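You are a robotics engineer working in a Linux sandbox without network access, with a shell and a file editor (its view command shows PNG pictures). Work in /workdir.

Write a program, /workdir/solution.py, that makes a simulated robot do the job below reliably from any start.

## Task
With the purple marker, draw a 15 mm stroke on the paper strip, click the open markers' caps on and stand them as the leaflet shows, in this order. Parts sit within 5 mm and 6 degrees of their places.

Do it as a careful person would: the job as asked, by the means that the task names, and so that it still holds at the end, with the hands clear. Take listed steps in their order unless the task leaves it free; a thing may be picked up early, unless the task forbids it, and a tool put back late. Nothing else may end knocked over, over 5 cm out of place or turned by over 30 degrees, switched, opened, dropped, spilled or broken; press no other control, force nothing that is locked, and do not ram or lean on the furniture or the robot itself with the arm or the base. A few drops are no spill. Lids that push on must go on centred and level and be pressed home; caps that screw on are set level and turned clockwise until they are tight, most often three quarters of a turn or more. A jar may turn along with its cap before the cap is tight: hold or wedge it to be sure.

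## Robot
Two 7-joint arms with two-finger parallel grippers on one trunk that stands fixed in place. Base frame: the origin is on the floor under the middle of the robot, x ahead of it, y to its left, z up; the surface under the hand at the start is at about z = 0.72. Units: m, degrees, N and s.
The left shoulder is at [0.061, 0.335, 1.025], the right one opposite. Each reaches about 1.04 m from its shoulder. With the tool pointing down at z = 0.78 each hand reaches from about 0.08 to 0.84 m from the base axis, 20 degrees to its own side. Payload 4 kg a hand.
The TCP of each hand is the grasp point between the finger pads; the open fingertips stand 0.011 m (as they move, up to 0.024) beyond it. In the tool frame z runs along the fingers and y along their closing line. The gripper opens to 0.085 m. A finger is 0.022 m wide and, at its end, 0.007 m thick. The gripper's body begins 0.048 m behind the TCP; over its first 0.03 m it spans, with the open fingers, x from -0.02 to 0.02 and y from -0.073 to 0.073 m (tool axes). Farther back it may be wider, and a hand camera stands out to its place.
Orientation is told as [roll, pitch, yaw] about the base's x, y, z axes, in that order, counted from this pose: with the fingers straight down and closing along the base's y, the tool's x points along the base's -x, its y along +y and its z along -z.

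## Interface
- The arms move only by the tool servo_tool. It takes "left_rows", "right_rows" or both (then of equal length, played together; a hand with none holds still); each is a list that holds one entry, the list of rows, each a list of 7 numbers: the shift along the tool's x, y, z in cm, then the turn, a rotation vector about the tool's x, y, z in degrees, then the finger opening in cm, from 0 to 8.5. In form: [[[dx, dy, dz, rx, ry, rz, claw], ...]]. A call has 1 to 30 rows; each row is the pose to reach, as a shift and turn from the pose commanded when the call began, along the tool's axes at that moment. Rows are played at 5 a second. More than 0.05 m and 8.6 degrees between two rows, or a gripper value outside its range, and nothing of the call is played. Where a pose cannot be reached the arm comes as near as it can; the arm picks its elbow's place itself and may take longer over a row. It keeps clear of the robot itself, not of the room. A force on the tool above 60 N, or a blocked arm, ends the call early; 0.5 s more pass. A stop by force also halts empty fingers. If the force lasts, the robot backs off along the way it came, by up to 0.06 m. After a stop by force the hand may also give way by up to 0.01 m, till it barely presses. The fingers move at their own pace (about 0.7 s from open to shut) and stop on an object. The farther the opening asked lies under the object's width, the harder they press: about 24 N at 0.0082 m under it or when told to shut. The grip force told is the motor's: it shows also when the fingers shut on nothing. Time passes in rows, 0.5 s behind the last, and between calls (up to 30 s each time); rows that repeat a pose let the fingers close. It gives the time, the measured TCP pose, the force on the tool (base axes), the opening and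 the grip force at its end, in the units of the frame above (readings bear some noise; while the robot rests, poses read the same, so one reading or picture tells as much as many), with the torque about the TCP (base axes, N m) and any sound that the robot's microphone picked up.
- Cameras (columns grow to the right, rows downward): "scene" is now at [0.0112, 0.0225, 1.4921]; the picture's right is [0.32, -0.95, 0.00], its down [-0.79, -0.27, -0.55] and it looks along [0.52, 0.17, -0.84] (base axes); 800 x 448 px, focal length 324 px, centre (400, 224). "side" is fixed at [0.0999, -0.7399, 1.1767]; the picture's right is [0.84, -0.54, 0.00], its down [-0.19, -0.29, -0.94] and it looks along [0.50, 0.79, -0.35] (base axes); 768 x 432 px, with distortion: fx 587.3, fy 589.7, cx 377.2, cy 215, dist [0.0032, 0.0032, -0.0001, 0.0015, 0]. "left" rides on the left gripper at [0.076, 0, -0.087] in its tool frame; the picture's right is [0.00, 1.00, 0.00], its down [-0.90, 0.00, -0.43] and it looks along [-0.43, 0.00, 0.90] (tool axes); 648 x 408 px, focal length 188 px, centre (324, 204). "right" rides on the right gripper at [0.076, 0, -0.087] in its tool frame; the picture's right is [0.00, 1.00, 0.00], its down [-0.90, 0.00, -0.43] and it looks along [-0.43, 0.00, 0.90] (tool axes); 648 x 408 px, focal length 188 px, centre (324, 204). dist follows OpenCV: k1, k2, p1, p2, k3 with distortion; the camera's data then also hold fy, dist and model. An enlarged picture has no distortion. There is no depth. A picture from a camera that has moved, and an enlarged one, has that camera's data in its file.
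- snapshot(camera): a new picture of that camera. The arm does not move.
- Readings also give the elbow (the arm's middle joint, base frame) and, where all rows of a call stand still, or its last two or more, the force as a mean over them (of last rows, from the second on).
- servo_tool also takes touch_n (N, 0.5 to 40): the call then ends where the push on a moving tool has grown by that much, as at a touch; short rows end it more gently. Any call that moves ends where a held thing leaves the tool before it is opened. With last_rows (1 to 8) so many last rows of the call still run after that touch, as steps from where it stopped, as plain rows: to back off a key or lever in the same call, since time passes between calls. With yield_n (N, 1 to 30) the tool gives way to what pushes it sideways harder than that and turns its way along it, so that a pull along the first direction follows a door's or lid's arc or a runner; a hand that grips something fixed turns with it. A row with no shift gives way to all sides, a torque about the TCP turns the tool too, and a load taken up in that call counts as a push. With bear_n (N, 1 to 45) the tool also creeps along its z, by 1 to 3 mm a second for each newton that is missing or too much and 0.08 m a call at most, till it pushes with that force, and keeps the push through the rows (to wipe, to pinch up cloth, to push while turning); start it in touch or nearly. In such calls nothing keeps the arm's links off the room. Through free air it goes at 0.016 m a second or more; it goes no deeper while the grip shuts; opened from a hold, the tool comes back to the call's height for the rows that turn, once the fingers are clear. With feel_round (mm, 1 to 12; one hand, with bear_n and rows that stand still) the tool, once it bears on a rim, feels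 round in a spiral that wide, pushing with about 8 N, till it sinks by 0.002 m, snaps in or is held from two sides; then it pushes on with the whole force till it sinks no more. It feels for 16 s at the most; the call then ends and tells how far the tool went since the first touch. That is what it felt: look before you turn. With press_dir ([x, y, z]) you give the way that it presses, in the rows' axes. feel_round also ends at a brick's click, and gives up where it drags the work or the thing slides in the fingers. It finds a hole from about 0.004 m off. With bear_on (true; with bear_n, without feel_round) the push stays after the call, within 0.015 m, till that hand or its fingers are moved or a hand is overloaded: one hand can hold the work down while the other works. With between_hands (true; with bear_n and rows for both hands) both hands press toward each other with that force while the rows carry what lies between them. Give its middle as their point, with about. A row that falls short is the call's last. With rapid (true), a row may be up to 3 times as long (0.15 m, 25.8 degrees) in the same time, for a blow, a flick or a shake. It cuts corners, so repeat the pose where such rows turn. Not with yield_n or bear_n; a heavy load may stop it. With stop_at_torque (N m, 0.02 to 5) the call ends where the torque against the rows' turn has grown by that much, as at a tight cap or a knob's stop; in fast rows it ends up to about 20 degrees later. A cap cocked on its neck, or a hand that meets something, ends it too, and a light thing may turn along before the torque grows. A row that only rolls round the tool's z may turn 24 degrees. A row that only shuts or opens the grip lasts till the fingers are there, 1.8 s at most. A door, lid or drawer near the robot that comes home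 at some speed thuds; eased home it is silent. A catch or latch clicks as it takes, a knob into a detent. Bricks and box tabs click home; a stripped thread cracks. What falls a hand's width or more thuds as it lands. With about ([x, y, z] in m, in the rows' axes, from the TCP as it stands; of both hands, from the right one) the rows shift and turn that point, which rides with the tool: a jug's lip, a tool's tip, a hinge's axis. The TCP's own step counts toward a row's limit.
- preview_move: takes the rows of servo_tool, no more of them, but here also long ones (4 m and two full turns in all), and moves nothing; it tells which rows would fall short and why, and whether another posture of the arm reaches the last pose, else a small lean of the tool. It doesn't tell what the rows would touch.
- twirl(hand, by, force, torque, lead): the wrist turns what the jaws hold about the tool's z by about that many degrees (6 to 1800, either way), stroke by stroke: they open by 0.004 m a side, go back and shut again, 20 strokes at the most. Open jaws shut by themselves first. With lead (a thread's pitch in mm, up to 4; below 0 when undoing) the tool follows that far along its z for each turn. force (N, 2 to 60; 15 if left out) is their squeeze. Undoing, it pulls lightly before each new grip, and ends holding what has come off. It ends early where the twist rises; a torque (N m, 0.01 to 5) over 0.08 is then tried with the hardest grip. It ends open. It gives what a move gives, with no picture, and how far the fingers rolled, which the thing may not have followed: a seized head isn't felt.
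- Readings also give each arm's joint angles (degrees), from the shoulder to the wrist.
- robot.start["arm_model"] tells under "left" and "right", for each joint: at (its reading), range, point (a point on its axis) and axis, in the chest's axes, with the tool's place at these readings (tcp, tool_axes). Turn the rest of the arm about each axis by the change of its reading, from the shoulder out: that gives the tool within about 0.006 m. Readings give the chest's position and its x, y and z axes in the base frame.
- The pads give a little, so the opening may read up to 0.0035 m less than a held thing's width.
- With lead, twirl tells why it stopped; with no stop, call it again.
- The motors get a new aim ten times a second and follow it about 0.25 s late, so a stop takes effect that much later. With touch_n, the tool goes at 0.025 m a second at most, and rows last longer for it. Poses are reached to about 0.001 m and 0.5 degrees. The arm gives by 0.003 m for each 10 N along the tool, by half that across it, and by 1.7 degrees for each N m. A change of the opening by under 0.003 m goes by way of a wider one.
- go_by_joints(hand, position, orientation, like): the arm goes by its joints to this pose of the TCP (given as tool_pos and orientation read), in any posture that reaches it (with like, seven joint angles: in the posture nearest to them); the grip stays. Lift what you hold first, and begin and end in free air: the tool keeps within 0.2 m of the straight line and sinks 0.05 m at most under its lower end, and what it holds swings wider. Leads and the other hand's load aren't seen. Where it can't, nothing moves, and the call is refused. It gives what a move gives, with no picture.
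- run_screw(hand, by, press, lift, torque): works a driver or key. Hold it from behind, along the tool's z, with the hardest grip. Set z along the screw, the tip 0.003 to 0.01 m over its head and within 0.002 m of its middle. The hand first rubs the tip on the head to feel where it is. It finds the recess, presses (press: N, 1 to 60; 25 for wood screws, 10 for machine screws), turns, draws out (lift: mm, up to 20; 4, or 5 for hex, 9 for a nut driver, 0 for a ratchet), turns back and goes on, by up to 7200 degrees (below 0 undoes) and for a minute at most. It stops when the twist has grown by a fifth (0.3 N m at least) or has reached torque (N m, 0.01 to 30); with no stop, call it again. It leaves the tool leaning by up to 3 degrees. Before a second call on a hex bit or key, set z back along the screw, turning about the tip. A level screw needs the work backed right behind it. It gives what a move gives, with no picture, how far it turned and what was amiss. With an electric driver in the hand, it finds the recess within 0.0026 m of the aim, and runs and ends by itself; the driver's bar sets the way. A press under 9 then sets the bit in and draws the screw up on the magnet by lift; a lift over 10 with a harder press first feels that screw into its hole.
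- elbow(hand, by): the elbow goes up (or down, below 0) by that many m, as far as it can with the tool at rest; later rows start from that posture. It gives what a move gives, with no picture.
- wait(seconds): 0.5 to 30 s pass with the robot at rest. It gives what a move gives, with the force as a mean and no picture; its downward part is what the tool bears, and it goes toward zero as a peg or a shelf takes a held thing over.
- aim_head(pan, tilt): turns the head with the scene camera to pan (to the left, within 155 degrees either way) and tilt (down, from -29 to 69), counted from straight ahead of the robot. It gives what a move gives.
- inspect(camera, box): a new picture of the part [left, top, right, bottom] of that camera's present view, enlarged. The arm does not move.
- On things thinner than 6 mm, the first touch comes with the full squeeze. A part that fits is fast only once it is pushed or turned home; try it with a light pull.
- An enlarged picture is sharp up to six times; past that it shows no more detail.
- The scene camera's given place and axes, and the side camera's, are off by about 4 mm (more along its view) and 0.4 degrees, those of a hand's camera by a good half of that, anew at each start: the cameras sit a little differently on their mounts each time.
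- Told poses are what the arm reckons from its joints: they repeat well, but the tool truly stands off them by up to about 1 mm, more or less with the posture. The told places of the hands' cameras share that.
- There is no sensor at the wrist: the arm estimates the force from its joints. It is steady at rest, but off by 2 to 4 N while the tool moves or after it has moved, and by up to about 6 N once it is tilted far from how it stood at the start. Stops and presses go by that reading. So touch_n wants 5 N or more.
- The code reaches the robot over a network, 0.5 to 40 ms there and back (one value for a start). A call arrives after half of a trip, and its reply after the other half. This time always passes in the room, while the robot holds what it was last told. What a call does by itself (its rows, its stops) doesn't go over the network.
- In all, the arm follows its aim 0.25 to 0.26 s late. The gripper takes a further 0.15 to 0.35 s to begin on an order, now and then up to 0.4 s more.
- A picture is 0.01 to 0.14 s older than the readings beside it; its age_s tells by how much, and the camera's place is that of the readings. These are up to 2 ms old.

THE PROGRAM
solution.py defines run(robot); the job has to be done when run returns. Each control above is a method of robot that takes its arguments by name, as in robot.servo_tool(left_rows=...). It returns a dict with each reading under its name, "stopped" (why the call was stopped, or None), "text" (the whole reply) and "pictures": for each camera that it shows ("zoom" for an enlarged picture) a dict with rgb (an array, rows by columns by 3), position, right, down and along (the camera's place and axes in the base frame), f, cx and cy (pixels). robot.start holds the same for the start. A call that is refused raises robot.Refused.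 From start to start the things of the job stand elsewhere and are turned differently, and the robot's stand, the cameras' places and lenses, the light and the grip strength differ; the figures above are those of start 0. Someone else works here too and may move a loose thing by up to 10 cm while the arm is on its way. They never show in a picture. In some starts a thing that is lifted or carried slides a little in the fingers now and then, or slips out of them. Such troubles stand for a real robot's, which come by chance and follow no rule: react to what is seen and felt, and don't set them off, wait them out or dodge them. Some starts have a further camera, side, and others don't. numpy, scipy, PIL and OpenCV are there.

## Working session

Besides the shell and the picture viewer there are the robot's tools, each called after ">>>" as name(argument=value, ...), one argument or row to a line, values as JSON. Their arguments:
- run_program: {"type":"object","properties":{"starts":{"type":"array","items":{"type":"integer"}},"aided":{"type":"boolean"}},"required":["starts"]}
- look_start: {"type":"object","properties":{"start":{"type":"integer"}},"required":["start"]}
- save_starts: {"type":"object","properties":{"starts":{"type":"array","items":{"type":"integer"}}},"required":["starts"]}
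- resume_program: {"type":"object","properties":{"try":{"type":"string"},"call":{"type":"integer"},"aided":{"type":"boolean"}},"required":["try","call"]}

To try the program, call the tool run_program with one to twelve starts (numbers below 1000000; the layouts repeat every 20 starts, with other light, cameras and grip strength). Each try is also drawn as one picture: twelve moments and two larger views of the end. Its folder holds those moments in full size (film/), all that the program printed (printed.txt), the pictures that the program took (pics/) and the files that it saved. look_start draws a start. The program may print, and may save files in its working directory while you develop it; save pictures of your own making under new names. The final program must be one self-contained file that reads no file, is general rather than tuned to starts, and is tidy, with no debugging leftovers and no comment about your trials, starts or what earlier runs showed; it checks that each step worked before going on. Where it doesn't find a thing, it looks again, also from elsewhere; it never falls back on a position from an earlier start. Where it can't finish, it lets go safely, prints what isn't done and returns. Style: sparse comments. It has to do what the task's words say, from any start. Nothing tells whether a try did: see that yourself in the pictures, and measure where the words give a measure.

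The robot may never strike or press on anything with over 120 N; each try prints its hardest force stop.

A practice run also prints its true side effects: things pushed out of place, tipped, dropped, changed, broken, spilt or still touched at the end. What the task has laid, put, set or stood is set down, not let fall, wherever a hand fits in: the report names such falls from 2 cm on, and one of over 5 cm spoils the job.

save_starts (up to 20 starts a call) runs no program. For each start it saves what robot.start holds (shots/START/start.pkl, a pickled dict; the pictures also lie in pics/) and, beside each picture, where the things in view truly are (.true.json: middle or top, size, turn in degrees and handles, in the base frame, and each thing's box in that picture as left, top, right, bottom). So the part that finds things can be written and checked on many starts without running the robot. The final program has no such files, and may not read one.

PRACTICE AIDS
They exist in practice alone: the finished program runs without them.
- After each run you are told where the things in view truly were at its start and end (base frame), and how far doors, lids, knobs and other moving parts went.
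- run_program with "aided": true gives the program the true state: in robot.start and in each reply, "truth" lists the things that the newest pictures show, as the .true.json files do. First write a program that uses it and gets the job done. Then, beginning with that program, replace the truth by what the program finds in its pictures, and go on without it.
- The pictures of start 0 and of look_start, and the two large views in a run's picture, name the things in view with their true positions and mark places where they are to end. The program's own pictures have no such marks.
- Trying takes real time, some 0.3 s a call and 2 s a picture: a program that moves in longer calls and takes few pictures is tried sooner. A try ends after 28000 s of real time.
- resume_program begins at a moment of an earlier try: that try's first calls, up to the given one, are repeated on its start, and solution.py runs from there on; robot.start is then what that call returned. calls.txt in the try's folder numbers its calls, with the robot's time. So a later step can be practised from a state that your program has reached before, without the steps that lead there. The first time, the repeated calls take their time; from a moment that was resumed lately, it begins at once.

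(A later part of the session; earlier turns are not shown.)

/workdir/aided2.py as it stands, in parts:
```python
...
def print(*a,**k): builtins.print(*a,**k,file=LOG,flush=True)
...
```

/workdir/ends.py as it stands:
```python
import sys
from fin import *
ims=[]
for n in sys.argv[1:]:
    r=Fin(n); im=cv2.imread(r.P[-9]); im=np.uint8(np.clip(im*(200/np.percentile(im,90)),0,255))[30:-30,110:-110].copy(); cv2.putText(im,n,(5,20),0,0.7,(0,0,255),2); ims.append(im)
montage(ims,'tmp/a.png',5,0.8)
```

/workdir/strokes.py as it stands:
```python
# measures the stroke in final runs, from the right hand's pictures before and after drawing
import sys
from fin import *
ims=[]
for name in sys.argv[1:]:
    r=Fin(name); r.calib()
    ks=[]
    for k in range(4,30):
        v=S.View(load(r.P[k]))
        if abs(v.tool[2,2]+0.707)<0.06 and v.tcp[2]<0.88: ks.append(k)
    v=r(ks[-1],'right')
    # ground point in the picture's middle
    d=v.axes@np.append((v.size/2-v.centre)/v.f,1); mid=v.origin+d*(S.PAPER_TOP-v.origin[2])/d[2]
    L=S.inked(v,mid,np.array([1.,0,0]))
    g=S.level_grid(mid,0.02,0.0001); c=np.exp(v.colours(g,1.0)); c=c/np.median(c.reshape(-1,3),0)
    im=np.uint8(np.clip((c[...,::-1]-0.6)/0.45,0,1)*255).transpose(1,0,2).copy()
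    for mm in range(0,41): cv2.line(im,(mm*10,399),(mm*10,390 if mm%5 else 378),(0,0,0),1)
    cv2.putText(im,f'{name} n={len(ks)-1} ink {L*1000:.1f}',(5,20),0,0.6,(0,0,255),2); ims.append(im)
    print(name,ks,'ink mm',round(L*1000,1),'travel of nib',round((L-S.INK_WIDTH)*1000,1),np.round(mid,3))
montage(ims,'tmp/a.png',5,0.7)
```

>>> run_program(
  starts=[522793,210080,574681,707102,848923,736684,421365,100286,470127,952448,739029],
)

```text
start 522793: the program ran to its end; ended at 1218 s after 732 calls; force stops 0; side effects: none; picture: runs/038_start522793/film.png
truly, at the start (base frame, m): purple marker middle [0.598, -0.187, 0.738], turned -91.0 degrees; paper strip middle [0.725, -0.028, 0.724], its own corners [[0.576, 0.018, 0.722], [0.577, -0.076, 0.736], [0.874, -0.072, 0.733], [0.873, 0.023, 0.721]], 100% lying open; bamboo stand middle [0.596, 0.085, 0.743], turned -24.0 degrees; yellow marker middle [0.596, -0.28, 0.738], turned -91.0 degrees; orange marker middle [0.6, -0.125, 0.738], turned -91.0 degrees; pink marker middle [0.595, -0.342, 0.738], turned -91.0 degrees; lime marker middle [0.597, -0.249, 0.738], turned -91.0 degrees; teal marker middle [0.599, -0.156, 0.738], turned -91.0 degrees; brown marker middle [0.595, -0.309, 0.738], turned -91.0 degrees; grey marker middle [0.598, -0.218, 0.738], turned -91.0 degrees; yellow marker cap middle [0.609, 0.356, 0.745], turned -91.0 degrees; orange marker cap middle [0.652, 0.313, 0.745], turned -91.0 degrees; pink marker cap middle [0.611, 0.44, 0.745], turned -91.0 degrees; purple marker cap middle [0.654, 0.397, 0.745], turned -91.0 degrees; lime marker cap middle [0.608, 0.314, 0.745], turned -91.0 degrees; teal marker cap middle [0.655, 0.439, 0.745], turned -91.0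 degrees
truly, at the end (base frame, m): purple marker middle [0.665, 0.085, 0.794], turned 27.0 degrees; paper strip middle [0.725, -0.027, 0.724], its own corners [[0.576, 0.018, 0.722], [0.578, -0.076, 0.736], [0.875, -0.071, 0.732], [0.873, 0.024, 0.721]], 100% lying open; bamboo stand middle [0.596, 0.085, 0.743], turned -24.0 degrees; yellow marker middle [0.551, 0.137, 0.794], turned 29.0 degrees; orange marker middle [0.589, 0.12, 0.794], turned -11.0 degrees; pink marker middle [0.628, 0.103, 0.794], turned 11.0 degrees; lime marker middle [0.533, 0.096, 0.794], turned 12.0 degrees; teal marker middle [0.571, 0.078, 0.794], turned 9.0 degrees; brown marker middle [0.609, 0.061, 0.794], turned -35.0 degrees; grey marker middle [0.647, 0.044, 0.794], turned -14.0 degrees; yellow marker cap middle [0.551, 0.137, 0.849], turned -98.0 degrees; orange marker cap middle [0.589, 0.12, 0.849], turned -85.0 degrees; pink marker cap middle [0.628, 0.103, 0.849], turned -89.0 degrees; purple marker cap middle [0.665, 0.085, 0.849], turned -94.0 degrees; lime marker cap middle [0.533, 0.096, 0.849], turned -84.0 degrees; teal marker cap middle [0.571, 0.078, 0.849], turned -92.0 degrees
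All done.

start 210080: the program ran to its end; ended at 1307 s after 720 calls; force stops 0; side effects: none; picture: runs/038_start210080/film.png
truly, at the start (base frame, m): purple marker middle [0.485, -0.075, 0.738], turned -94.0 degrees; paper strip middle [0.625, 0.072, 0.724], its own corners [[0.476, 0.118, 0.722], [0.477, 0.024, 0.736], [0.774, 0.028, 0.733], [0.773, 0.123, 0.721]], 100% lying open; bamboo stand middle [0.54, 0.195, 0.743], turned -87.0 degrees; yellow marker middle [0.479, -0.168, 0.738], turned -94.0 degrees; orange marker middle [0.488, -0.013, 0.738], turned -93.0 degrees; pink marker middle [0.475, -0.23, 0.738], turned -94.0 degrees; lime marker middle [0.481, -0.137, 0.738], turned -94.0 degrees; teal marker middle [0.487, -0.044, 0.738], turned -94.0 degrees; brown marker middle [0.477, -0.197, 0.738], turned -94.0 degrees; grey marker middle [0.483, -0.106, 0.738], turned -93.0 degrees; yellow marker cap middle [0.516, 0.467, 0.745], turned -94.0 degrees; orange marker cap middle [0.558, 0.423, 0.745], turned -94.0 degrees; pink marker cap middle [0.521, 0.551, 0.745], turned -94.0 degrees; purple marker cap middle [0.563, 0.507, 0.745], turned -94.0 degrees; lime marker cap middle [0.514, 0.426, 0.745], turned -94.0 degrees; teal marker cap middle [0.565, 0.549, 0.745], turned -94.0 degrees
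truly, at the end (base frame, m): purple marker middle [0.572, 0.134, 0.794], turned 31.0 degrees; paper strip middle [0.625, 0.072, 0.724], its own corners [[0.476, 0.118, 0.722], [0.478, 0.024, 0.736], [0.775, 0.028, 0.733], [0.773, 0.123, 0.721]], 100% lying open; bamboo stand middle [0.54, 0.195, 0.743], turned -87.0 degrees; yellow marker middle [0.566, 0.259, 0.794], turned 32.0 degrees; orange marker middle [0.568, 0.218, 0.794], turned -15.0 degrees; pink marker middle [0.571, 0.176, 0.794], turned 10.0 degrees; lime marker middle [0.521, 0.257, 0.794], turned 7.0 degrees; teal marker middle [0.523, 0.216, 0.794], turned 6.0 degrees; brown marker middle [0.525, 0.174, 0.794], turned -13.0 degrees; grey marker middle [0.526, 0.131, 0.794], turned -14.0 degrees; yellow marker cap middle [0.566, 0.259, 0.849], turned -91.0 degrees; orange marker cap middle [0.568, 0.218, 0.849], turned -94.0 degrees; pink marker cap middle [0.571, 0.176, 0.849], turned -92.0 degrees; purple marker cap middle [0.572, 0.134, 0.849], turned -94.0 degrees; lime marker cap middle [0.521, 0.257, 0.849], turned -95.0 degrees; teal marker cap middle [0.523, 0.216, 0.849], turned -98.0 degrees
All done.

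start 574681: the program ran to its end; ended at 1252 s after 721 calls; force stops 0; side effects: none; picture: runs/038_start574681/film.png
truly, at the start (base frame, m): purple marker middle [0.566, -0.268, 0.738], turned -94.0 degrees; paper strip middle [0.725, -0.128, 0.724], its own corners [[0.576, -0.082, 0.722], [0.578, -0.175, 0.739], [0.869, -0.168, 0.747], [0.872, -0.077, 0.727]], 100% lying open; bamboo stand middle [0.624, 0.001, 0.743], turned 99.0 degrees; yellow marker middle [0.558, -0.361, 0.738], turned -94.0 degrees; orange marker middle [0.57, -0.206, 0.738], turned -94.0 degrees; pink marker middle [0.554, -0.423, 0.738], turned -95.0 degrees; lime marker middle [0.561, -0.33, 0.738], turned -95.0 degrees; teal marker middle [0.568, -0.237, 0.738], turned -95.0 degrees; brown marker middle [0.556, -0.39, 0.738], turned -94.0 degrees; grey marker middle [0.563, -0.299, 0.738], turned -94.0 degrees; yellow marker cap middle [0.606, 0.274, 0.745], turned -94.0 degrees; orange marker cap middle [0.647, 0.228, 0.745], turned -94.0 degrees; pink marker cap middle [0.613, 0.357, 0.745], turned -94.0 degrees; purple marker cap middle [0.653, 0.312, 0.745], turned -94.0 degrees; lime marker cap middle [0.603, 0.232, 0.745], turned -94.0 degrees; teal marker cap middle [0.657, 0.354, 0.745], turned -94.0 degrees
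truly, at the end (base frame, m): purple marker middle [0.585, 0.059, 0.794], turned 30.0 degrees; paper strip middle [0.725, -0.128, 0.724], its own corners [[0.576, -0.083, 0.722], [0.578, -0.176, 0.739], [0.869, -0.167, 0.747], [0.872, -0.077, 0.727]], 99% lying open; bamboo stand middle [0.624, 0.001, 0.743], turned 99.0 degrees; yellow marker middle [0.605, -0.065, 0.794], turned 31.0 degrees; orange marker middle [0.598, -0.024, 0.794], turned -13.0 degrees; pink marker middle [0.591, 0.017, 0.794], turned 8.0 degrees; lime marker middle [0.651, -0.059, 0.794], turned 7.0 degrees; teal marker middle [0.643, -0.017, 0.794], turned 9.0 degrees; brown marker middle [0.637, 0.025, 0.794], turned -16.0 degrees; grey marker middle [0.631, 0.066, 0.794], turned -17.0 degrees; yellow marker cap middle [0.605, -0.065, 0.849], turned -95.0 degrees; orange marker cap middle [0.598, -0.024, 0.849], turned -89.0 degrees; pink marker cap middle [0.591, 0.017, 0.849], turned -94.0 degrees; purple marker cap middle [0.585, 0.059, 0.849], turned -96.0 degrees; lime marker cap middle [0.651, -0.059, 0.849], turned -97.0 degrees; teal marker cap middle [0.643, -0.017, 0.849], turned -92.0 degrees
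All done.

start 707102: the program ran to its end; ended at 1217 s after 714 calls; force stops 0; side effects: none; picture: runs/038_start707102/film.png
truly, at the start (base frame, m): purple marker middle [0.528, -0.128, 0.738], turned -94.0 degrees; paper strip middle [0.676, 0.077, 0.724], its own corners [[0.53, 0.13, 0.722], [0.526, 0.036, 0.735], [0.822, 0.029, 0.746], [0.826, 0.119, 0.72]], 100% lying open; bamboo stand middle [0.615, 0.212, 0.743], turned 173.0 degrees; yellow marker middle [0.522, -0.221, 0.738], turned -94.0 degrees; orange marker middle [0.532, -0.066, 0.738], turned -94.0 degrees; pink marker middle [0.518, -0.283, 0.738], turned -94.0 degrees; lime marker middle [0.524, -0.19, 0.738], turned -94.0 degrees; teal marker middle [0.53, -0.097, 0.738], turned -94.0 degrees; brown marker middle [0.52, -0.25, 0.738], turned -94.0 degrees; grey marker middle [0.526, -0.159, 0.738], turned -94.0 degrees; yellow marker cap middle [0.562, 0.414, 0.745], turned -94.0 degrees; orange marker cap middle [0.603, 0.369, 0.745], turned -94.0 degrees; pink marker cap middle [0.568, 0.498, 0.745], turned -94.0 degrees; purple marker cap middle [0.609, 0.453, 0.745], turned -94.0 degrees; lime marker cap middle [0.56, 0.372, 0.745], turned -94.0 degrees; teal marker cap middle [0.612, 0.495, 0.745], turned -94.0 degrees
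truly, at the end (base frame, m): purple marker middle [0.549, 0.191, 0.794], turned 30.0 degrees; paper strip middle [0.677, 0.077, 0.724], its own corners [[0.532, 0.133, 0.722], [0.526, 0.039, 0.735], [0.822, 0.026, 0.745], [0.828, 0.117, 0.72]], 100% lying open; bamboo stand middle [0.615, 0.212, 0.743], turned 173.0 degrees; yellow marker middle [0.674, 0.177, 0.794], turned 6.0 degrees; orange marker middle [0.633, 0.181, 0.794], turned -13.0 degrees; pink marker middle [0.59, 0.186, 0.794], turned 8.0 degrees; lime marker middle [0.679, 0.222, 0.794], turned 8.0 degrees; teal marker middle [0.638, 0.226, 0.794], turned 9.0 degrees; brown marker middle [0.596, 0.232, 0.794], turned -38.0 degrees; grey marker middle [0.555, 0.236, 0.794], turned -13.0 degrees; yellow marker cap middle [0.674, 0.177, 0.85], turned -122.0 degrees; orange marker cap middle [0.633, 0.181, 0.85], turned -92.0 degrees; pink marker cap middle [0.59, 0.186, 0.849], turned -94.0 degrees; purple marker cap middle [0.549, 0.191, 0.849], turned -95.0 degrees; lime marker cap middle [0.679, 0.222, 0.85], turned -94.0 degrees; teal marker cap middle [0.638, 0.226, 0.85], turned -92.0 degrees
All done.

start 848923: the program ran to its end; ended at 1231 s after 715 calls; force stops 0; side effects: none; picture: runs/038_start848923/film.png
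truly, at the start (base frame, m): purple marker middle [0.539, -0.126, 0.738], turned -89.0 degrees; paper strip middle [0.676, 0.023, 0.726], its own corners [[0.526, 0.066, 0.723], [0.529, -0.026, 0.744], [0.826, -0.02, 0.734], [0.822, 0.075, 0.72]], 100% lying open; bamboo stand middle [0.656, 0.123, 0.745], turned -52.0 degrees; yellow marker middle [0.54, -0.219, 0.738], turned -89.0 degrees; orange marker middle [0.539, -0.064, 0.738], turned -89.0 degrees; pink marker middle [0.541, -0.281, 0.738], turned -89.0 degrees; lime marker middle [0.54, -0.188, 0.738], turned -89.0 degrees; teal marker middle [0.539, -0.095, 0.738], turned -89.0 degrees; brown marker middle [0.541, -0.248, 0.738], turned -89.0 degrees; grey marker middle [0.54, -0.157, 0.738], turned -89.0 degrees; yellow marker cap middle [0.532, 0.417, 0.745], turned -89.0 degrees; orange marker cap middle [0.577, 0.376, 0.745], turned -89.0 degrees; pink marker cap middle [0.531, 0.501, 0.745], turned -89.0 degrees; purple marker cap middle [0.576, 0.46, 0.745], turned -89.0 degrees; lime marker cap middle [0.533, 0.375, 0.745], turned -89.0 degrees; teal marker cap middle [0.575, 0.502, 0.745], turned -89.0 degrees
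truly, at the end (base frame, m): purple marker middle [0.716, 0.093, 0.796], turned 35.0 degrees; paper strip middle [0.676, 0.023, 0.726], its own corners [[0.526, 0.066, 0.723], [0.529, -0.026, 0.744], [0.826, -0.02, 0.733], [0.823, 0.075, 0.72]], 100% lying open; bamboo stand middle [0.656, 0.123, 0.745], turned -52.0 degrees; yellow marker middle [0.64, 0.192, 0.794], turned 31.0 degrees; orange marker middle [0.665, 0.159, 0.795], turned -34.0 degrees; pink marker middle [0.691, 0.125, 0.795], turned 10.0 degrees; lime marker middle [0.604, 0.164, 0.794], turned 8.0 degrees; teal marker middle [0.629, 0.131, 0.795], turned 10.0 degrees; brown marker middle [0.655, 0.098, 0.796], turned -35.0 degrees; grey marker middle [0.68, 0.064, 0.796], turned -15.0 degrees; yellow marker cap middle [0.639, 0.193, 0.849], turned -89.0 degrees; orange marker cap middle [0.665, 0.16, 0.85], turned -106.0 degrees; pink marker cap middle [0.691, 0.126, 0.851], turned -87.0 degrees; purple marker cap middle [0.716, 0.093, 0.851], turned -87.0 degrees; lime marker cap middle [0.603, 0.165, 0.85], turned -90.0 degrees; teal marker cap middle [0.629, 0.132, 0.85], turned -87.0 degrees
All done.

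start 736684: the program ran to its end; ended at 1251 s after 730 calls; force stops 0; side effects: none; picture: runs/038_start736684/film.png
truly, at the start (base frame, m): purple marker middle [0.512, -0.195, 0.738], turned -93.0 degrees; paper strip middle [0.675, -0.027, 0.724], its own corners [[0.526, 0.019, 0.72], [0.527, -0.074, 0.738], [0.824, -0.072, 0.733], [0.823, 0.023, 0.72]], 100% lying open; bamboo stand middle [0.635, 0.141, 0.745], turned 50.0 degrees; yellow marker middle [0.508, -0.288, 0.738], turned -93.0 degrees; orange marker middle [0.515, -0.133, 0.738], turned -93.0 degrees; pink marker middle [0.505, -0.35, 0.738], turned -93.0 degrees; lime marker middle [0.51, -0.257, 0.738], turned -93.0 degrees; teal marker middle [0.514, -0.164, 0.738], turned -93.0 degrees; brown marker middle [0.507, -0.318, 0.738], turned -93.0 degrees; grey marker middle [0.511, -0.226, 0.738], turned -93.0 degrees; yellow marker cap middle [0.535, 0.348, 0.745], turned -93.0 degrees; orange marker cap middle [0.578, 0.304, 0.745], turned -93.0 degrees; pink marker cap middle [0.539, 0.431, 0.745], turned -93.0 degrees; purple marker cap middle [0.581, 0.387, 0.745], turned -93.0 degrees; lime marker cap middle [0.534, 0.306, 0.745], turned -93.0 degrees; teal marker cap middle [0.583, 0.429, 0.745], turned -93.0 degrees
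truly, at the end (base frame, m): purple marker middle [0.652, 0.207, 0.796], turned 30.0 degrees; paper strip middle [0.674, -0.031, 0.724], its own corners [[0.526, 0.018, 0.72], [0.525, -0.075, 0.738], [0.822, -0.08, 0.733], [0.823, 0.015, 0.72]], 100% lying open; bamboo stand middle [0.635, 0.141, 0.745], turned 50.0 degrees; yellow marker middle [0.571, 0.111, 0.794], turned 33.0 degrees; orange marker middle [0.598, 0.143, 0.795], turned -13.0 degrees; pink marker middle [0.625, 0.175, 0.795], turned 9.0 degrees; lime marker middle [0.606, 0.082, 0.794], turned 8.0 degrees; teal marker middle [0.633, 0.114, 0.795], turned 8.0 degrees; brown marker middle [0.66, 0.145, 0.796], turned -36.0 degrees; grey marker middle [0.687, 0.178, 0.796], turned -13.0 degrees; yellow marker cap middle [0.57, 0.111, 0.849], turned -91.0 degrees; orange marker cap middle [0.597, 0.143, 0.85], turned -90.0 degrees; pink marker cap middle [0.624, 0.175, 0.851], turned -92.0 degrees; purple marker cap middle [0.651, 0.207, 0.851], turned -98.0 degrees; lime marker cap middle [0.605, 0.082, 0.85], turned -93.0 degrees; teal marker cap middle [0.632, 0.113, 0.85], turned -92.0 degrees
All done.

start 421365: the program ran to its end; ended at 1223 s after 711 calls; force stops 0; side effects: none; picture: runs/038_start421365/film.png
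truly, at the start (base frame, m): purple marker middle [0.508, -0.132, 0.738], turned -92.0 degrees; paper strip middle [0.675, 0.023, 0.724], its own corners [[0.526, 0.069, 0.72], [0.527, -0.024, 0.738], [0.824, -0.022, 0.733], [0.823, 0.073, 0.72]], 100% lying open; bamboo stand middle [0.561, 0.176, 0.743], turned 109.0 degrees; yellow marker middle [0.505, -0.225, 0.738], turned -92.0 degrees; orange marker middle [0.511, -0.07, 0.738], turned -92.0 degrees; pink marker middle [0.502, -0.287, 0.738], turned -92.0 degrees; lime marker middle [0.506, -0.194, 0.738], turned -92.0 degrees; teal marker middle [0.51, -0.101, 0.738], turned -92.0 degrees; brown marker middle [0.503, -0.254, 0.738], turned -92.0 degrees; grey marker middle [0.507, -0.163, 0.738], turned -92.0 degrees; yellow marker cap middle [0.529, 0.411, 0.745], turned -92.0 degrees; orange marker cap middle [0.571, 0.367, 0.745], turned -92.0 degrees; pink marker cap middle [0.532, 0.495, 0.745], turned -92.0 degrees; purple marker cap middle [0.574, 0.451, 0.745], turned -92.0 degrees; lime marker cap middle [0.527, 0.369, 0.745], turned -92.0 degrees; teal marker cap middle [0.576, 0.493, 0.745], turned -92.0 degrees
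truly, at the end (base frame, m): purple marker middle [0.512, 0.225, 0.794], turned 28.0 degrees; paper strip middle [0.674, 0.022, 0.724], its own corners [[0.525, 0.069, 0.72], [0.526, -0.024, 0.738], [0.823, -0.024, 0.733], [0.822, 0.071, 0.72]], 100% lying open; bamboo stand middle [0.561, 0.176, 0.743], turned 109.0 degrees; yellow marker middle [0.555, 0.107, 0.794], turned 31.0 degrees; orange marker middle [0.541, 0.147, 0.794], turned -14.0 degrees; pink marker middle [0.526, 0.186, 0.794], turned 10.0 degrees; lime marker middle [0.598, 0.122, 0.794], turned 8.0 degrees; teal marker middle [0.584, 0.162, 0.794], turned 9.0 degrees; brown marker middle [0.57, 0.202, 0.794], turned -37.0 degrees; grey marker middle [0.557, 0.241, 0.794], turned -13.0 degrees; yellow marker cap middle [0.555, 0.107, 0.849], turned -94.0 degrees; orange marker cap middle [0.541, 0.147, 0.849], turned -92.0 degrees; pink marker cap middle [0.526, 0.186, 0.849], turned -89.0 degrees; purple marker cap middle [0.512, 0.225, 0.849], turned -96.0 degrees; lime marker cap middle [0.598, 0.122, 0.849], turned -93.0 degrees; teal marker cap middle [0.584, 0.162, 0.849], turned -92.0 degrees
All done.

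start 100286: the program ran to its end; ended at 1230 s after 712 calls; force stops 0; side effects: none; picture: runs/038_start100286/film.png
truly, at the start (base frame, m): purple marker middle [0.529, -0.279, 0.738], turned -90.0 degrees; paper strip middle [0.675, -0.078, 0.728], its own corners [[0.526, -0.034, 0.724], [0.536, -0.114, 0.769], [0.824, -0.12, 0.742], [0.821, -0.026, 0.724]], 96% lying open; bamboo stand middle [0.628, -0.004, 0.743], turned 104.0 degrees; yellow marker middle [0.528, -0.372, 0.738], turned -90.0 degrees; orange marker middle [0.529, -0.217, 0.738], turned -90.0 degrees; pink marker middle [0.528, -0.434, 0.738], turned -90.0 degrees; lime marker middle [0.529, -0.341, 0.738], turned -90.0 degrees; teal marker middle [0.529, -0.248, 0.738], turned -90.0 degrees; brown marker middle [0.528, -0.402, 0.738], turned -90.0 degrees; grey marker middle [0.529, -0.31, 0.738], turned -90.0 degrees; yellow marker cap middle [0.529, 0.264, 0.745], turned -90.0 degrees; orange marker cap middle [0.573, 0.222, 0.745], turned -90.0 degrees; pink marker cap middle [0.53, 0.348, 0.745], turned -90.0 degrees; purple marker cap middle [0.573, 0.306, 0.745], turned -90.0 degrees; lime marker cap middle [0.529, 0.222, 0.745], turned -90.0 degrees; teal marker cap middle [0.574, 0.348, 0.745], turned -90.0 degrees
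truly, at the end (base frame, m): purple marker middle [0.584, 0.051, 0.794], turned 31.0 degrees; paper strip middle [0.677, -0.075, 0.737], its own corners [[0.568, -0.043, 0.793], [0.587, -0.136, 0.791], [0.819, -0.101, 0.757], [0.812, -0.012, 0.724]], 79% lying open; bamboo stand middle [0.632, 0.0, 0.743], turned 108.0 degrees; yellow marker middle [0.624, -0.069, 0.794], turned 33.0 degrees; orange marker middle [0.61, -0.029, 0.794], turned -34.0 degrees; pink marker middle [0.598, 0.012, 0.794], turned 11.0 degrees; lime marker middle [0.667, -0.055, 0.794], turned 10.0 degrees; teal marker middle [0.654, -0.015, 0.794], turned 9.0 degrees; brown marker middle [0.641, 0.025, 0.794], turned -36.0 degrees; grey marker middle [0.629, 0.066, 0.794], turned 9.0 degrees; yellow marker cap middle [0.624, -0.069, 0.849], turned -88.0 degrees; orange marker cap middle [0.61, -0.029, 0.849], turned -95.0 degrees; pink marker cap middle [0.597, 0.011, 0.849], turned -87.0 degrees; purple marker cap middle [0.584, 0.051, 0.849], turned -92.0 degrees; lime marker cap middle [0.666, -0.055, 0.85], turned -88.0 degrees; teal marker cap middle [0.653, -0.015, 0.85], turned -89.0 degrees
All done.

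start 470127: the program ran to its end; ended at 1239 s after 717 calls; force stops 0; side effects: none; picture: runs/038_start470127/film.png
truly, at the start (base frame, m): purple marker middle [0.572, -0.124, 0.738], turned -86.0 degrees; paper strip middle [0.675, 0.023, 0.724], its own corners [[0.526, 0.069, 0.72], [0.527, -0.024, 0.738], [0.824, -0.022, 0.733], [0.823, 0.073, 0.72]], 100% lying open; bamboo stand middle [0.629, 0.192, 0.745], turned -174.0 degrees; yellow marker middle [0.578, -0.217, 0.738], turned -86.0 degrees; orange marker middle [0.568, -0.062, 0.738], turned -86.0 degrees; pink marker middle [0.582, -0.278, 0.738], turned -86.0 degrees; lime marker middle [0.576, -0.186, 0.738], turned -86.0 degrees; teal marker middle [0.57, -0.093, 0.738], turned -86.0 degrees; brown marker middle [0.58, -0.246, 0.738], turned -86.0 degrees; grey marker middle [0.574, -0.155, 0.738], turned -86.0 degrees; yellow marker cap middle [0.537, 0.418, 0.745], turned -86.0 degrees; orange marker cap middle [0.583, 0.379, 0.745], turned -86.0 degrees; pink marker cap middle [0.532, 0.502, 0.745], turned -86.0 degrees; purple marker cap middle [0.578, 0.463, 0.745], turned -86.0 degrees; lime marker cap middle [0.539, 0.376, 0.745], turned -86.0 degrees; teal marker cap middle [0.575, 0.505, 0.745], turned -86.0 degrees
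truly, at the end (base frame, m): purple marker middle [0.568, 0.156, 0.794], turned 31.0 degrees; paper strip middle [0.675, 0.023, 0.724], its own corners [[0.525, 0.069, 0.72], [0.527, -0.024, 0.738], [0.824, -0.022, 0.733], [0.822, 0.072, 0.72]], 100% lying open; bamboo stand middle [0.629, 0.192, 0.745], turned -174.0 degrees; yellow marker middle [0.693, 0.17, 0.796], turned 31.0 degrees; orange marker middle [0.652, 0.165, 0.796], turned -14.0 degrees; pink marker middle [0.61, 0.16, 0.795], turned 9.0 degrees; lime marker middle [0.688, 0.216, 0.796], turned 9.0 degrees; teal marker middle [0.647, 0.211, 0.796], turned 9.0 degrees; brown marker middle [0.605, 0.206, 0.795], turned -35.0 degrees; grey marker middle [0.563, 0.202, 0.794], turned -13.0 degrees; yellow marker cap middle [0.692, 0.17, 0.852], turned -89.0 degrees; orange marker cap middle [0.651, 0.165, 0.851], turned -81.0 degrees; pink marker cap middle [0.609, 0.16, 0.85], turned -85.0 degrees; purple marker cap middle [0.567, 0.156, 0.849], turned -86.0 degrees; lime marker cap middle [0.687, 0.216, 0.852], turned -81.0 degrees; teal marker cap middle [0.646, 0.211, 0.851], turned -85.0 degrees
All done.

start 952448: the program ran to its end; ended at 1312 s after 741 calls; force stops 0; side effects: none; picture: runs/038_start952448/film.png
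truly, at the start (base frame, m): purple marker middle [0.443, -0.237, 0.738], turned -90.0 degrees; paper strip middle [0.575, -0.077, 0.724], its own corners [[0.426, -0.032, 0.722], [0.427, -0.126, 0.735], [0.724, -0.122, 0.732], [0.723, -0.027, 0.721]], 100% lying open; bamboo stand middle [0.467, 0.003, 0.743], turned -137.0 degrees; yellow marker middle [0.442, -0.33, 0.738], turned -90.0 degrees; orange marker middle [0.443, -0.175, 0.738], turned -90.0 degrees; pink marker middle [0.442, -0.392, 0.738], turned -90.0 degrees; lime marker middle [0.442, -0.299, 0.738], turned -90.0 degrees; teal marker middle [0.443, -0.206, 0.738], turned -90.0 degrees; brown marker middle [0.442, -0.359, 0.738], turned -90.0 degrees; grey marker middle [0.442, -0.268, 0.738], turned -90.0 degrees; yellow marker cap middle [0.444, 0.307, 0.745], turned -90.0 degrees; orange marker cap middle [0.487, 0.264, 0.745], turned -90.0 degrees; pink marker cap middle [0.444, 0.391, 0.745], turned -90.0 degrees; purple marker cap middle [0.488, 0.348, 0.745], turned -90.0 degrees; lime marker cap middle [0.443, 0.265, 0.745], turned -90.0 degrees; teal marker cap middle [0.488, 0.39, 0.745], turned -90.0 degrees
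truly, at the end (base frame, m): purple marker middle [0.441, -0.061, 0.794], turned 11.0 degrees; paper strip middle [0.576, -0.077, 0.724], its own corners [[0.426, -0.032, 0.722], [0.428, -0.127, 0.733], [0.725, -0.121, 0.733], [0.723, -0.026, 0.721]], 100% lying open; bamboo stand middle [0.467, 0.003, 0.743], turned -137.0 degrees; yellow marker middle [0.533, 0.025, 0.794], turned 32.0 degrees; orange marker middle [0.501, -0.004, 0.794], turned -15.0 degrees; pink marker middle [0.471, -0.033, 0.794], turned 8.0 degrees; lime marker middle [0.5, 0.058, 0.794], turned 9.0 degrees; teal marker middle [0.47, 0.029, 0.794], turned 10.0 degrees; brown marker middle [0.44, 0.001, 0.794], turned -32.0 degrees; grey marker middle [0.409, -0.028, 0.794], turned 32.0 degrees; yellow marker cap middle [0.533, 0.025, 0.849], turned -91.0 degrees; orange marker cap middle [0.501, -0.004, 0.849], turned -90.0 degrees; pink marker cap middle [0.471, -0.033, 0.849], turned -90.0 degrees; purple marker cap middle [0.441, -0.061, 0.849], turned -109.0 degrees; lime marker cap middle [0.5, 0.058, 0.849], turned -88.0 degrees; teal marker cap middle [0.47, 0.029, 0.849], turned -87.0 degrees
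the brown marker does not go into its slot; looking again
All done.

start 739029: the program ran to its end; ended at 1212 s after 715 calls; force stops 0; side effects: none; picture: runs/038_start739029/film.png
truly, at the start (base frame, m): purple marker middle [0.593, -0.213, 0.738], turned -91.0 degrees; paper strip middle [0.715, -0.023, 0.724], its own corners [[0.569, 0.031, 0.722], [0.565, -0.063, 0.735], [0.861, -0.067, 0.75], [0.866, 0.02, 0.72]], 100% lying open; bamboo stand middle [0.691, 0.163, 0.745], turned -9.0 degrees; yellow marker middle [0.591, -0.306, 0.738], turned -91.0 degrees; orange marker middle [0.594, -0.151, 0.738], turned -91.0 degrees; pink marker middle [0.59, -0.368, 0.738], turned -91.0 degrees; lime marker middle [0.592, -0.275, 0.738], turned -91.0 degrees; teal marker middle [0.594, -0.182, 0.738], turned -91.0 degrees; brown marker middle [0.591, -0.335, 0.738], turned -91.0 degrees; grey marker middle [0.593, -0.244, 0.738], turned -91.0 degrees; yellow marker cap middle [0.601, 0.331, 0.745], turned -91.0 degrees; orange marker cap middle [0.645, 0.288, 0.745], turned -91.0 degrees; pink marker cap middle [0.603, 0.415, 0.745], turned -91.0 degrees; purple marker cap middle [0.646, 0.372, 0.745], turned -91.0 degrees; lime marker cap middle [0.601, 0.289, 0.745], turned -91.0 degrees; teal marker cap middle [0.647, 0.414, 0.745], turned -91.0 degrees
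truly, at the end (base frame, m): purple marker middle [0.757, 0.182, 0.796], turned 52.0 degrees; paper strip middle [0.715, -0.023, 0.725], its own corners [[0.569, 0.03, 0.722], [0.565, -0.064, 0.735], [0.86, -0.064, 0.753], [0.865, 0.02, 0.72]], 100% lying open; bamboo stand middle [0.691, 0.163, 0.745], turned -9.0 degrees; yellow marker middle [0.633, 0.202, 0.794], turned 33.0 degrees; orange marker middle [0.675, 0.196, 0.795], turned -13.0 degrees; pink marker middle [0.716, 0.189, 0.795], turned 10.0 degrees; lime marker middle [0.625, 0.158, 0.794], turned 8.0 degrees; teal marker middle [0.667, 0.15, 0.795], turned 7.0 degrees; brown marker middle [0.708, 0.144, 0.796], turned -14.0 degrees; grey marker middle [0.75, 0.137, 0.796], turned -14.0 degrees; yellow marker cap middle [0.632, 0.203, 0.849], turned -87.0 degrees; orange marker cap middle [0.674, 0.197, 0.85], turned -84.0 degrees; pink marker cap middle [0.716, 0.19, 0.851], turned -90.0 degrees; purple marker cap middle [0.756, 0.183, 0.851], turned -67.0 degrees; lime marker cap middle [0.625, 0.158, 0.85], turned -89.0 degrees; teal marker cap middle [0.667, 0.151, 0.85], turned -92.0 degrees
All done.
```

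```bash
cd /workdir && N="038_start522793 210080 574681 707102 848923 736684 421365 100286 470127 952448 739029" && python3 strokes.py $N && cp tmp/a.png tmp/b.png && python3 ends.py $N
```

```text
038_start522793 [12, 13] ink mm 18.0 travel of nib 16.2 [ 0.779 -0.006  0.721]
210080 [12, 13] ink mm 17.5 travel of nib 15.7 [0.656 0.092 0.721]
574681 [12, 13] ink mm 17.6 travel of nib 15.8 [ 0.749 -0.109  0.721]
707102 [12, 13] ink mm 18.2 travel of nib 16.4 [0.747 0.093 0.721]
848923 [12, 13] ink mm 18.6 travel of nib 16.8 [0.551 0.034 0.721]
736684 [12, 13] ink mm 17.9 travel of nib 16.1 [ 0.71  -0.007  0.721]
421365 [12, 13] ink mm 18.1 travel of nib 16.3 [0.706 0.04  0.721]
100286 [12, 13] ink mm 16.8 travel of nib 15.0 [ 0.747 -0.054  0.721]
470127 [12, 13] ink mm 18.0 travel of nib 16.2 [0.71  0.044 0.721]
952448 [12, 13] ink mm 17.0 travel of nib 15.2 [ 0.679 -0.056  0.721]
739029 [12, 13] ink mm 18.2 travel of nib 16.4 [ 0.741 -0.002  0.721]
```

View /workdir/tmp/b.png

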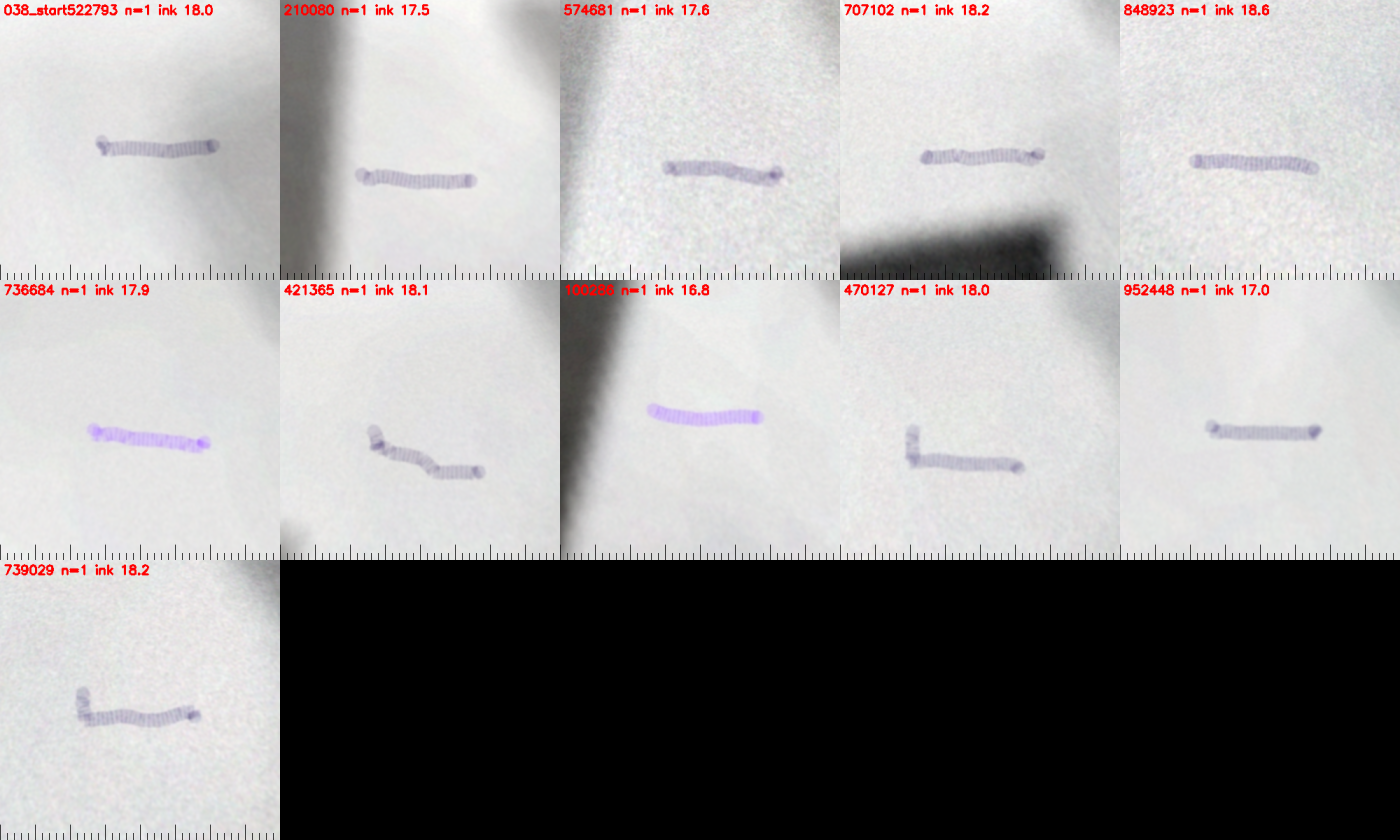

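View /workdir/tmp/a.png

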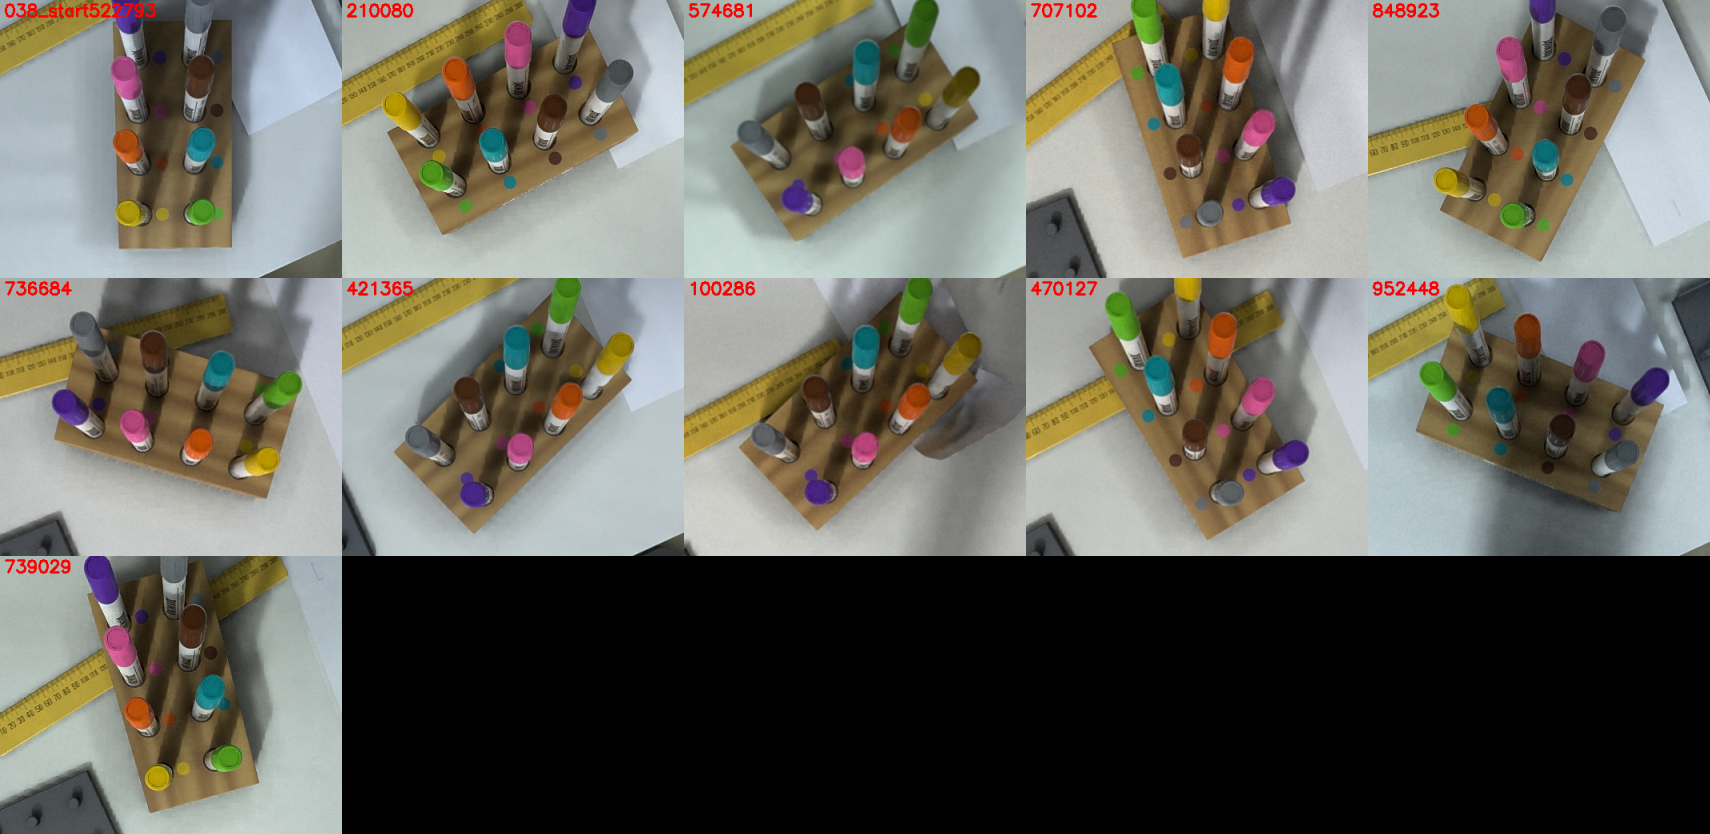

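View /workdir/runs/038_start100286/film.png

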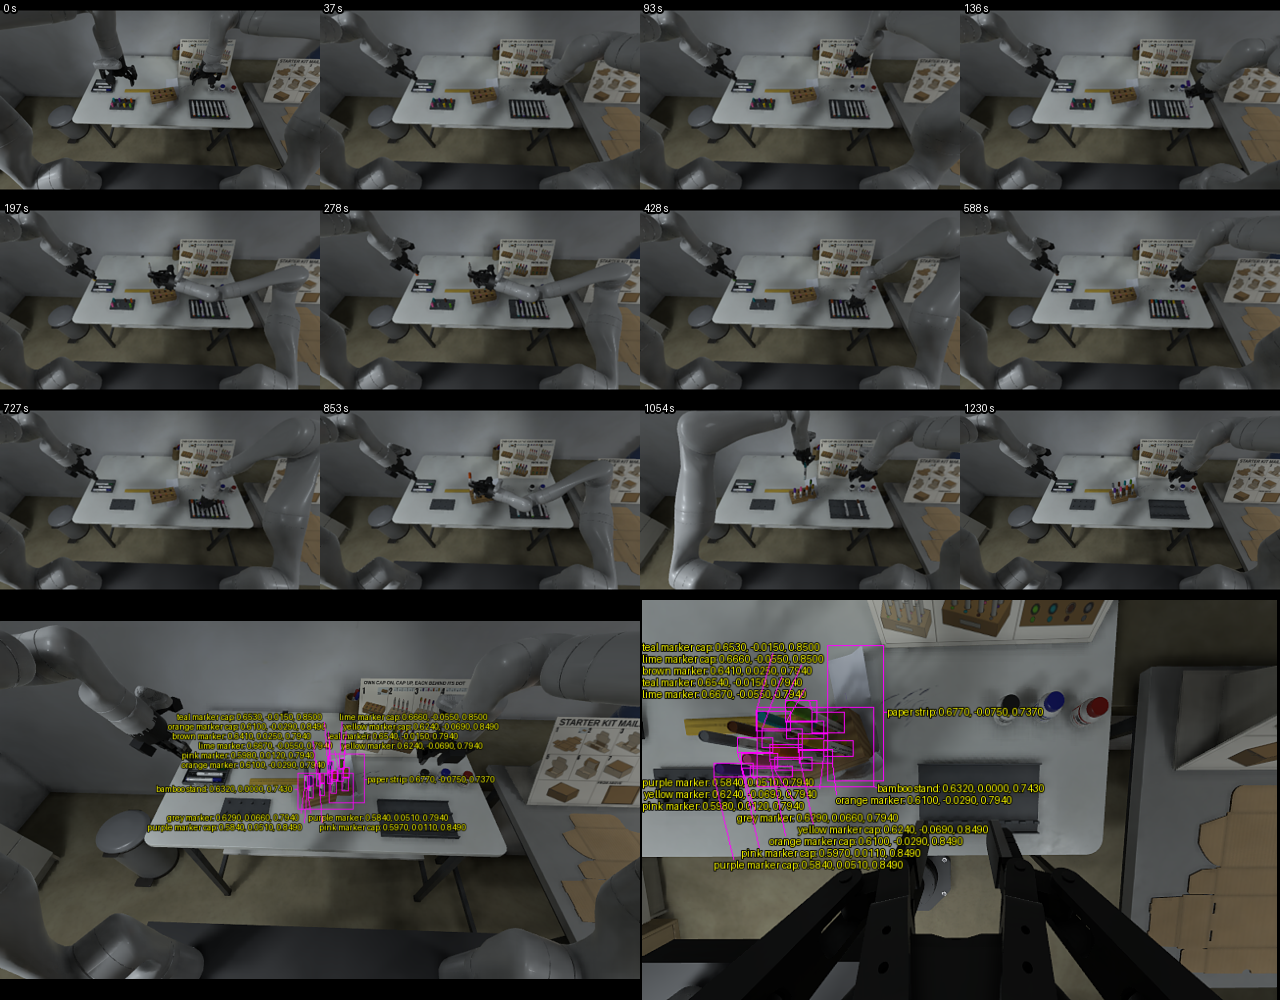

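```bash
cd /workdir && N="$(ls runs | grep -E '^03[236]_')" && python3 strokes.py $N | cut -c1-70 && python3 - <<'E'
import cv2
im=cv2.imread('tmp/a.png'); print(im.shape)
E
cat drawonly.py; cat src/b0_dev.py; grep -n "OPEN_MARKER\b.*=" src/*.py; grep -n -A22 "def inked" src/*.py
```

```text
032_start102092 [12, 13] ink mm 17.9 travel of nib 16.1 [0.709 0.085 0
032_start121010 [12, 13] ink mm 18.8 travel of nib 17.0 [ 0.728 -0.023
032_start236531 [12, 13] ink mm 18.3 travel of nib 16.5 [0.621 0.089 0
032_start281897 [12, 13] ink mm 18.0 travel of nib 16.2 [ 0.747 -0.012
032_start294514 [12, 13] ink mm 18.5 travel of nib 16.7 [0.707 0.042 0
032_start309693 [13, 14] ink mm 17.8 travel of nib 16.0 [ 0.78  -0.009
032_start452839 [12, 13] ink mm 18.4 travel of nib 16.6 [ 0.754 -0.06 
032_start460536 [12, 13] ink mm 17.2 travel of nib 15.4 [0.671 0.046 0
032_start686775 [12, 13] ink mm 17.4 travel of nib 15.6 [0.768 0.042 0
032_start743438 [12, 13] ink mm 17.3 travel of nib 15.5 [0.73  0.041 0
033_start322846 [12, 13] ink mm 17.8 travel of nib 16.0 [ 0.749 -0.058
033_start342942 [12, 13] ink mm 18.1 travel of nib 16.3 [0.747 0.091 0
033_start456684 [12, 13] ink mm 17.2 travel of nib 15.4 [ 0.704 -0.007
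033_start467485 [12, 13] ink mm 17.7 travel of nib 15.9 [0.709 0.04  0
033_start784469 [12, 13] ink mm 17.6 travel of nib 15.8 [ 0.739 -0.004
033_start866427 [12, 13] ink mm 18.4 travel of nib 16.6 [0.708 0.042 0
033_start882028 [12, 13] ink mm 17.3 travel of nib 15.5 [ 0.676 -0.059
033_start927741 [12, 13] ink mm 17.9 travel of nib 16.1 [ 0.754 -0.11 
033_start931943 [12, 13] ink mm 19.0 travel of nib 17.2 [0.557 0.042 0
033_start948600 [12, 13] ink mm 17.1 travel of nib 15.3 [0.653 0.091 0
036_start140990 [12, 13] ink mm 18.4 travel of nib 16.6 [ 0.73  -0.024
036_start204716 [13, 14] ink mm 21.5 travel of nib 19.7 [0.674 0.039 0
036_start432779 [12, 13, 14] ink mm 20.2 travel of nib 18.4 [ 0.758 -0
036_start464214 [12, 13] ink mm 18.4 travel of nib 16.6 [0.711 0.044 0
036_start487132 [12, 13] ink mm 18.3 travel of nib 16.5 [0.714 0.089 0
036_start518875 [12, 13] ink mm 17.2 travel of nib 15.4 [0.767 0.039 0
036_start522793 [12, 13] ink mm 17.5 travel of nib 15.7 [ 0.778 -0.006
036_start523911 [12, 13] ink mm 17.5 travel of nib 15.7 [0.666 0.091 0
036_start676458 [12, 13] ink mm 17.6 travel of nib 15.8 [0.728 0.042 0
036_start970797 [12, 13] ink mm 18.1 travel of nib 16.3 [ 0.75  -0.006
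(1680, 1400, 3)

def run(robot):
    raw = robot
    robot = Counted(robot)
    job = Job(robot)
    all(job.persist(step) for step in (job.left.prepare, job.right.prepare, job.read_dots))
    _command = Arm.command
    def command(self, *a, **k):
        _command(self, *a, **k)
        if TRACE:
            t = {x['name']: x for x in raw.inspect(camera='scene', box=[250, 60, 650, 340]).get('truth', [])}
            p, s = t.get('paper strip', {}), t.get('bamboo stand', {})
            note('TRUE', self.name, self.tcp, s.get('centre'), s.get('yaw'), [v for k, v in p.items() if 'corner' in k])
    Arm.command = command
    job.persist(job.draw)
    job.right.put_back()
LOG = open('log.txt', 'a')  #DEV
STOP = ''  #DEV
CALLS = [0, -1]  #DEV
def note(*a):  #DEV
    def f(x):  #DEV
        if isinstance(x, Pose): return '(%s %s)' % (f(x.foot), np.round(x.axis, 3))  #DEV
        if isinstance(x, np.ndarray) and x.shape in ((3,), (4,)) and np.abs(x[:3]).max() < 1.5: return str(np.round(x * [1000, 1000, 1000, 1][:len(x)], 1))  #DEV
        return '%.4g' % x if isinstance(x, (float, np.floating)) else str(x)  #DEV
    print('%03d/p%d' % tuple(CALLS), *map(f, a), file=LOG, flush=True)  #DEV
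def keep(tag, im): cv2.imwrite('my_%03d_%s.png' % (CALLS[0], tag), np.uint8(im))  #DEV
np.set_printoptions(suppress=True, linewidth=200, precision=3)  #DEV
class Counted:  #DEV
    def __init__(s, robot): s.r, s.start, s.Refused = robot, robot.start, robot.Refused  #DEV
    def __getattr__(s, k):  #DEV
        def call(**kw):  #DEV
            r = getattr(s.r, k)(**kw); CALLS[0] += 1; CALLS[1] += k == 'inspect'  #DEV
            if r.get('stopped') or r.get('heard'): note('  >>', k, 't', r.get('t'), r.get('stopped'), r.get('heard'))  #DEV
            return r  #DEV
        return call  #DEV
src/d_find.py:14:OPEN_MARKER = Part('marker', MARKER, NIB_PAINT, np.array([0.1285]), 0.001, 0.058)
src/d_find.py:341:def inked(view, middle, way):
src/d_find.py-342-    """The length of the pale line near middle; it is darker than the paper beside it, most of all in green."""
src/d_find.py-343-    cell = 0.00025
src/d_find.py-344-    points = placed(np.append(middle, azimuth(way)), level_grid(np.zeros(3), 0.03, cell))
src/d_find.py-345-    light = view.colours(points, view.pixels(0.0004, points)) @ np.float32([-0.25, 1.5, -0.25])
src/d_find.py-346-    ink = cv2.morphologyEx(light, cv2.MORPH_BLACKHAT, cv2.getStructuringElement(cv2.MORPH_ELLIPSE, (25, 25)))
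src/d_find.py-347-    ink = ((ink - np.median(ink)) * view.holds(view.project(points)))[24:-24, 24:-24]
src/d_find.py-348-    least = np.clip(0.45 * np.percentile(ink, 99), 0.02, 0.04)
src/d_find.py-349-    blots, _ = cv2.findContours(np.uint8(ink > least), cv2.RETR_EXTERNAL, cv2.CHAIN_APPROX_NONE)
src/d_find.py-350-    keep('ink', np.clip(ink * 1500, 0, 255))  #DEV
src/d_find.py-351-    note('tint', np.percentile(ink, [5, 90, 99, 100]).round(3).tolist(), [np.round(cv2.minAreaRect(b)[1]).tolist() for b in blots][:6])  #DEV
src/d_find.py-352-    inner = [blot for blot in blots if blot.min() > 0 and blot.max() < len(ink) - 1]
src/d_find.py-353-    return cell * max((max(cv2.minAreaRect(blot)[1]) + 1 for blot in inner), default=0)
```

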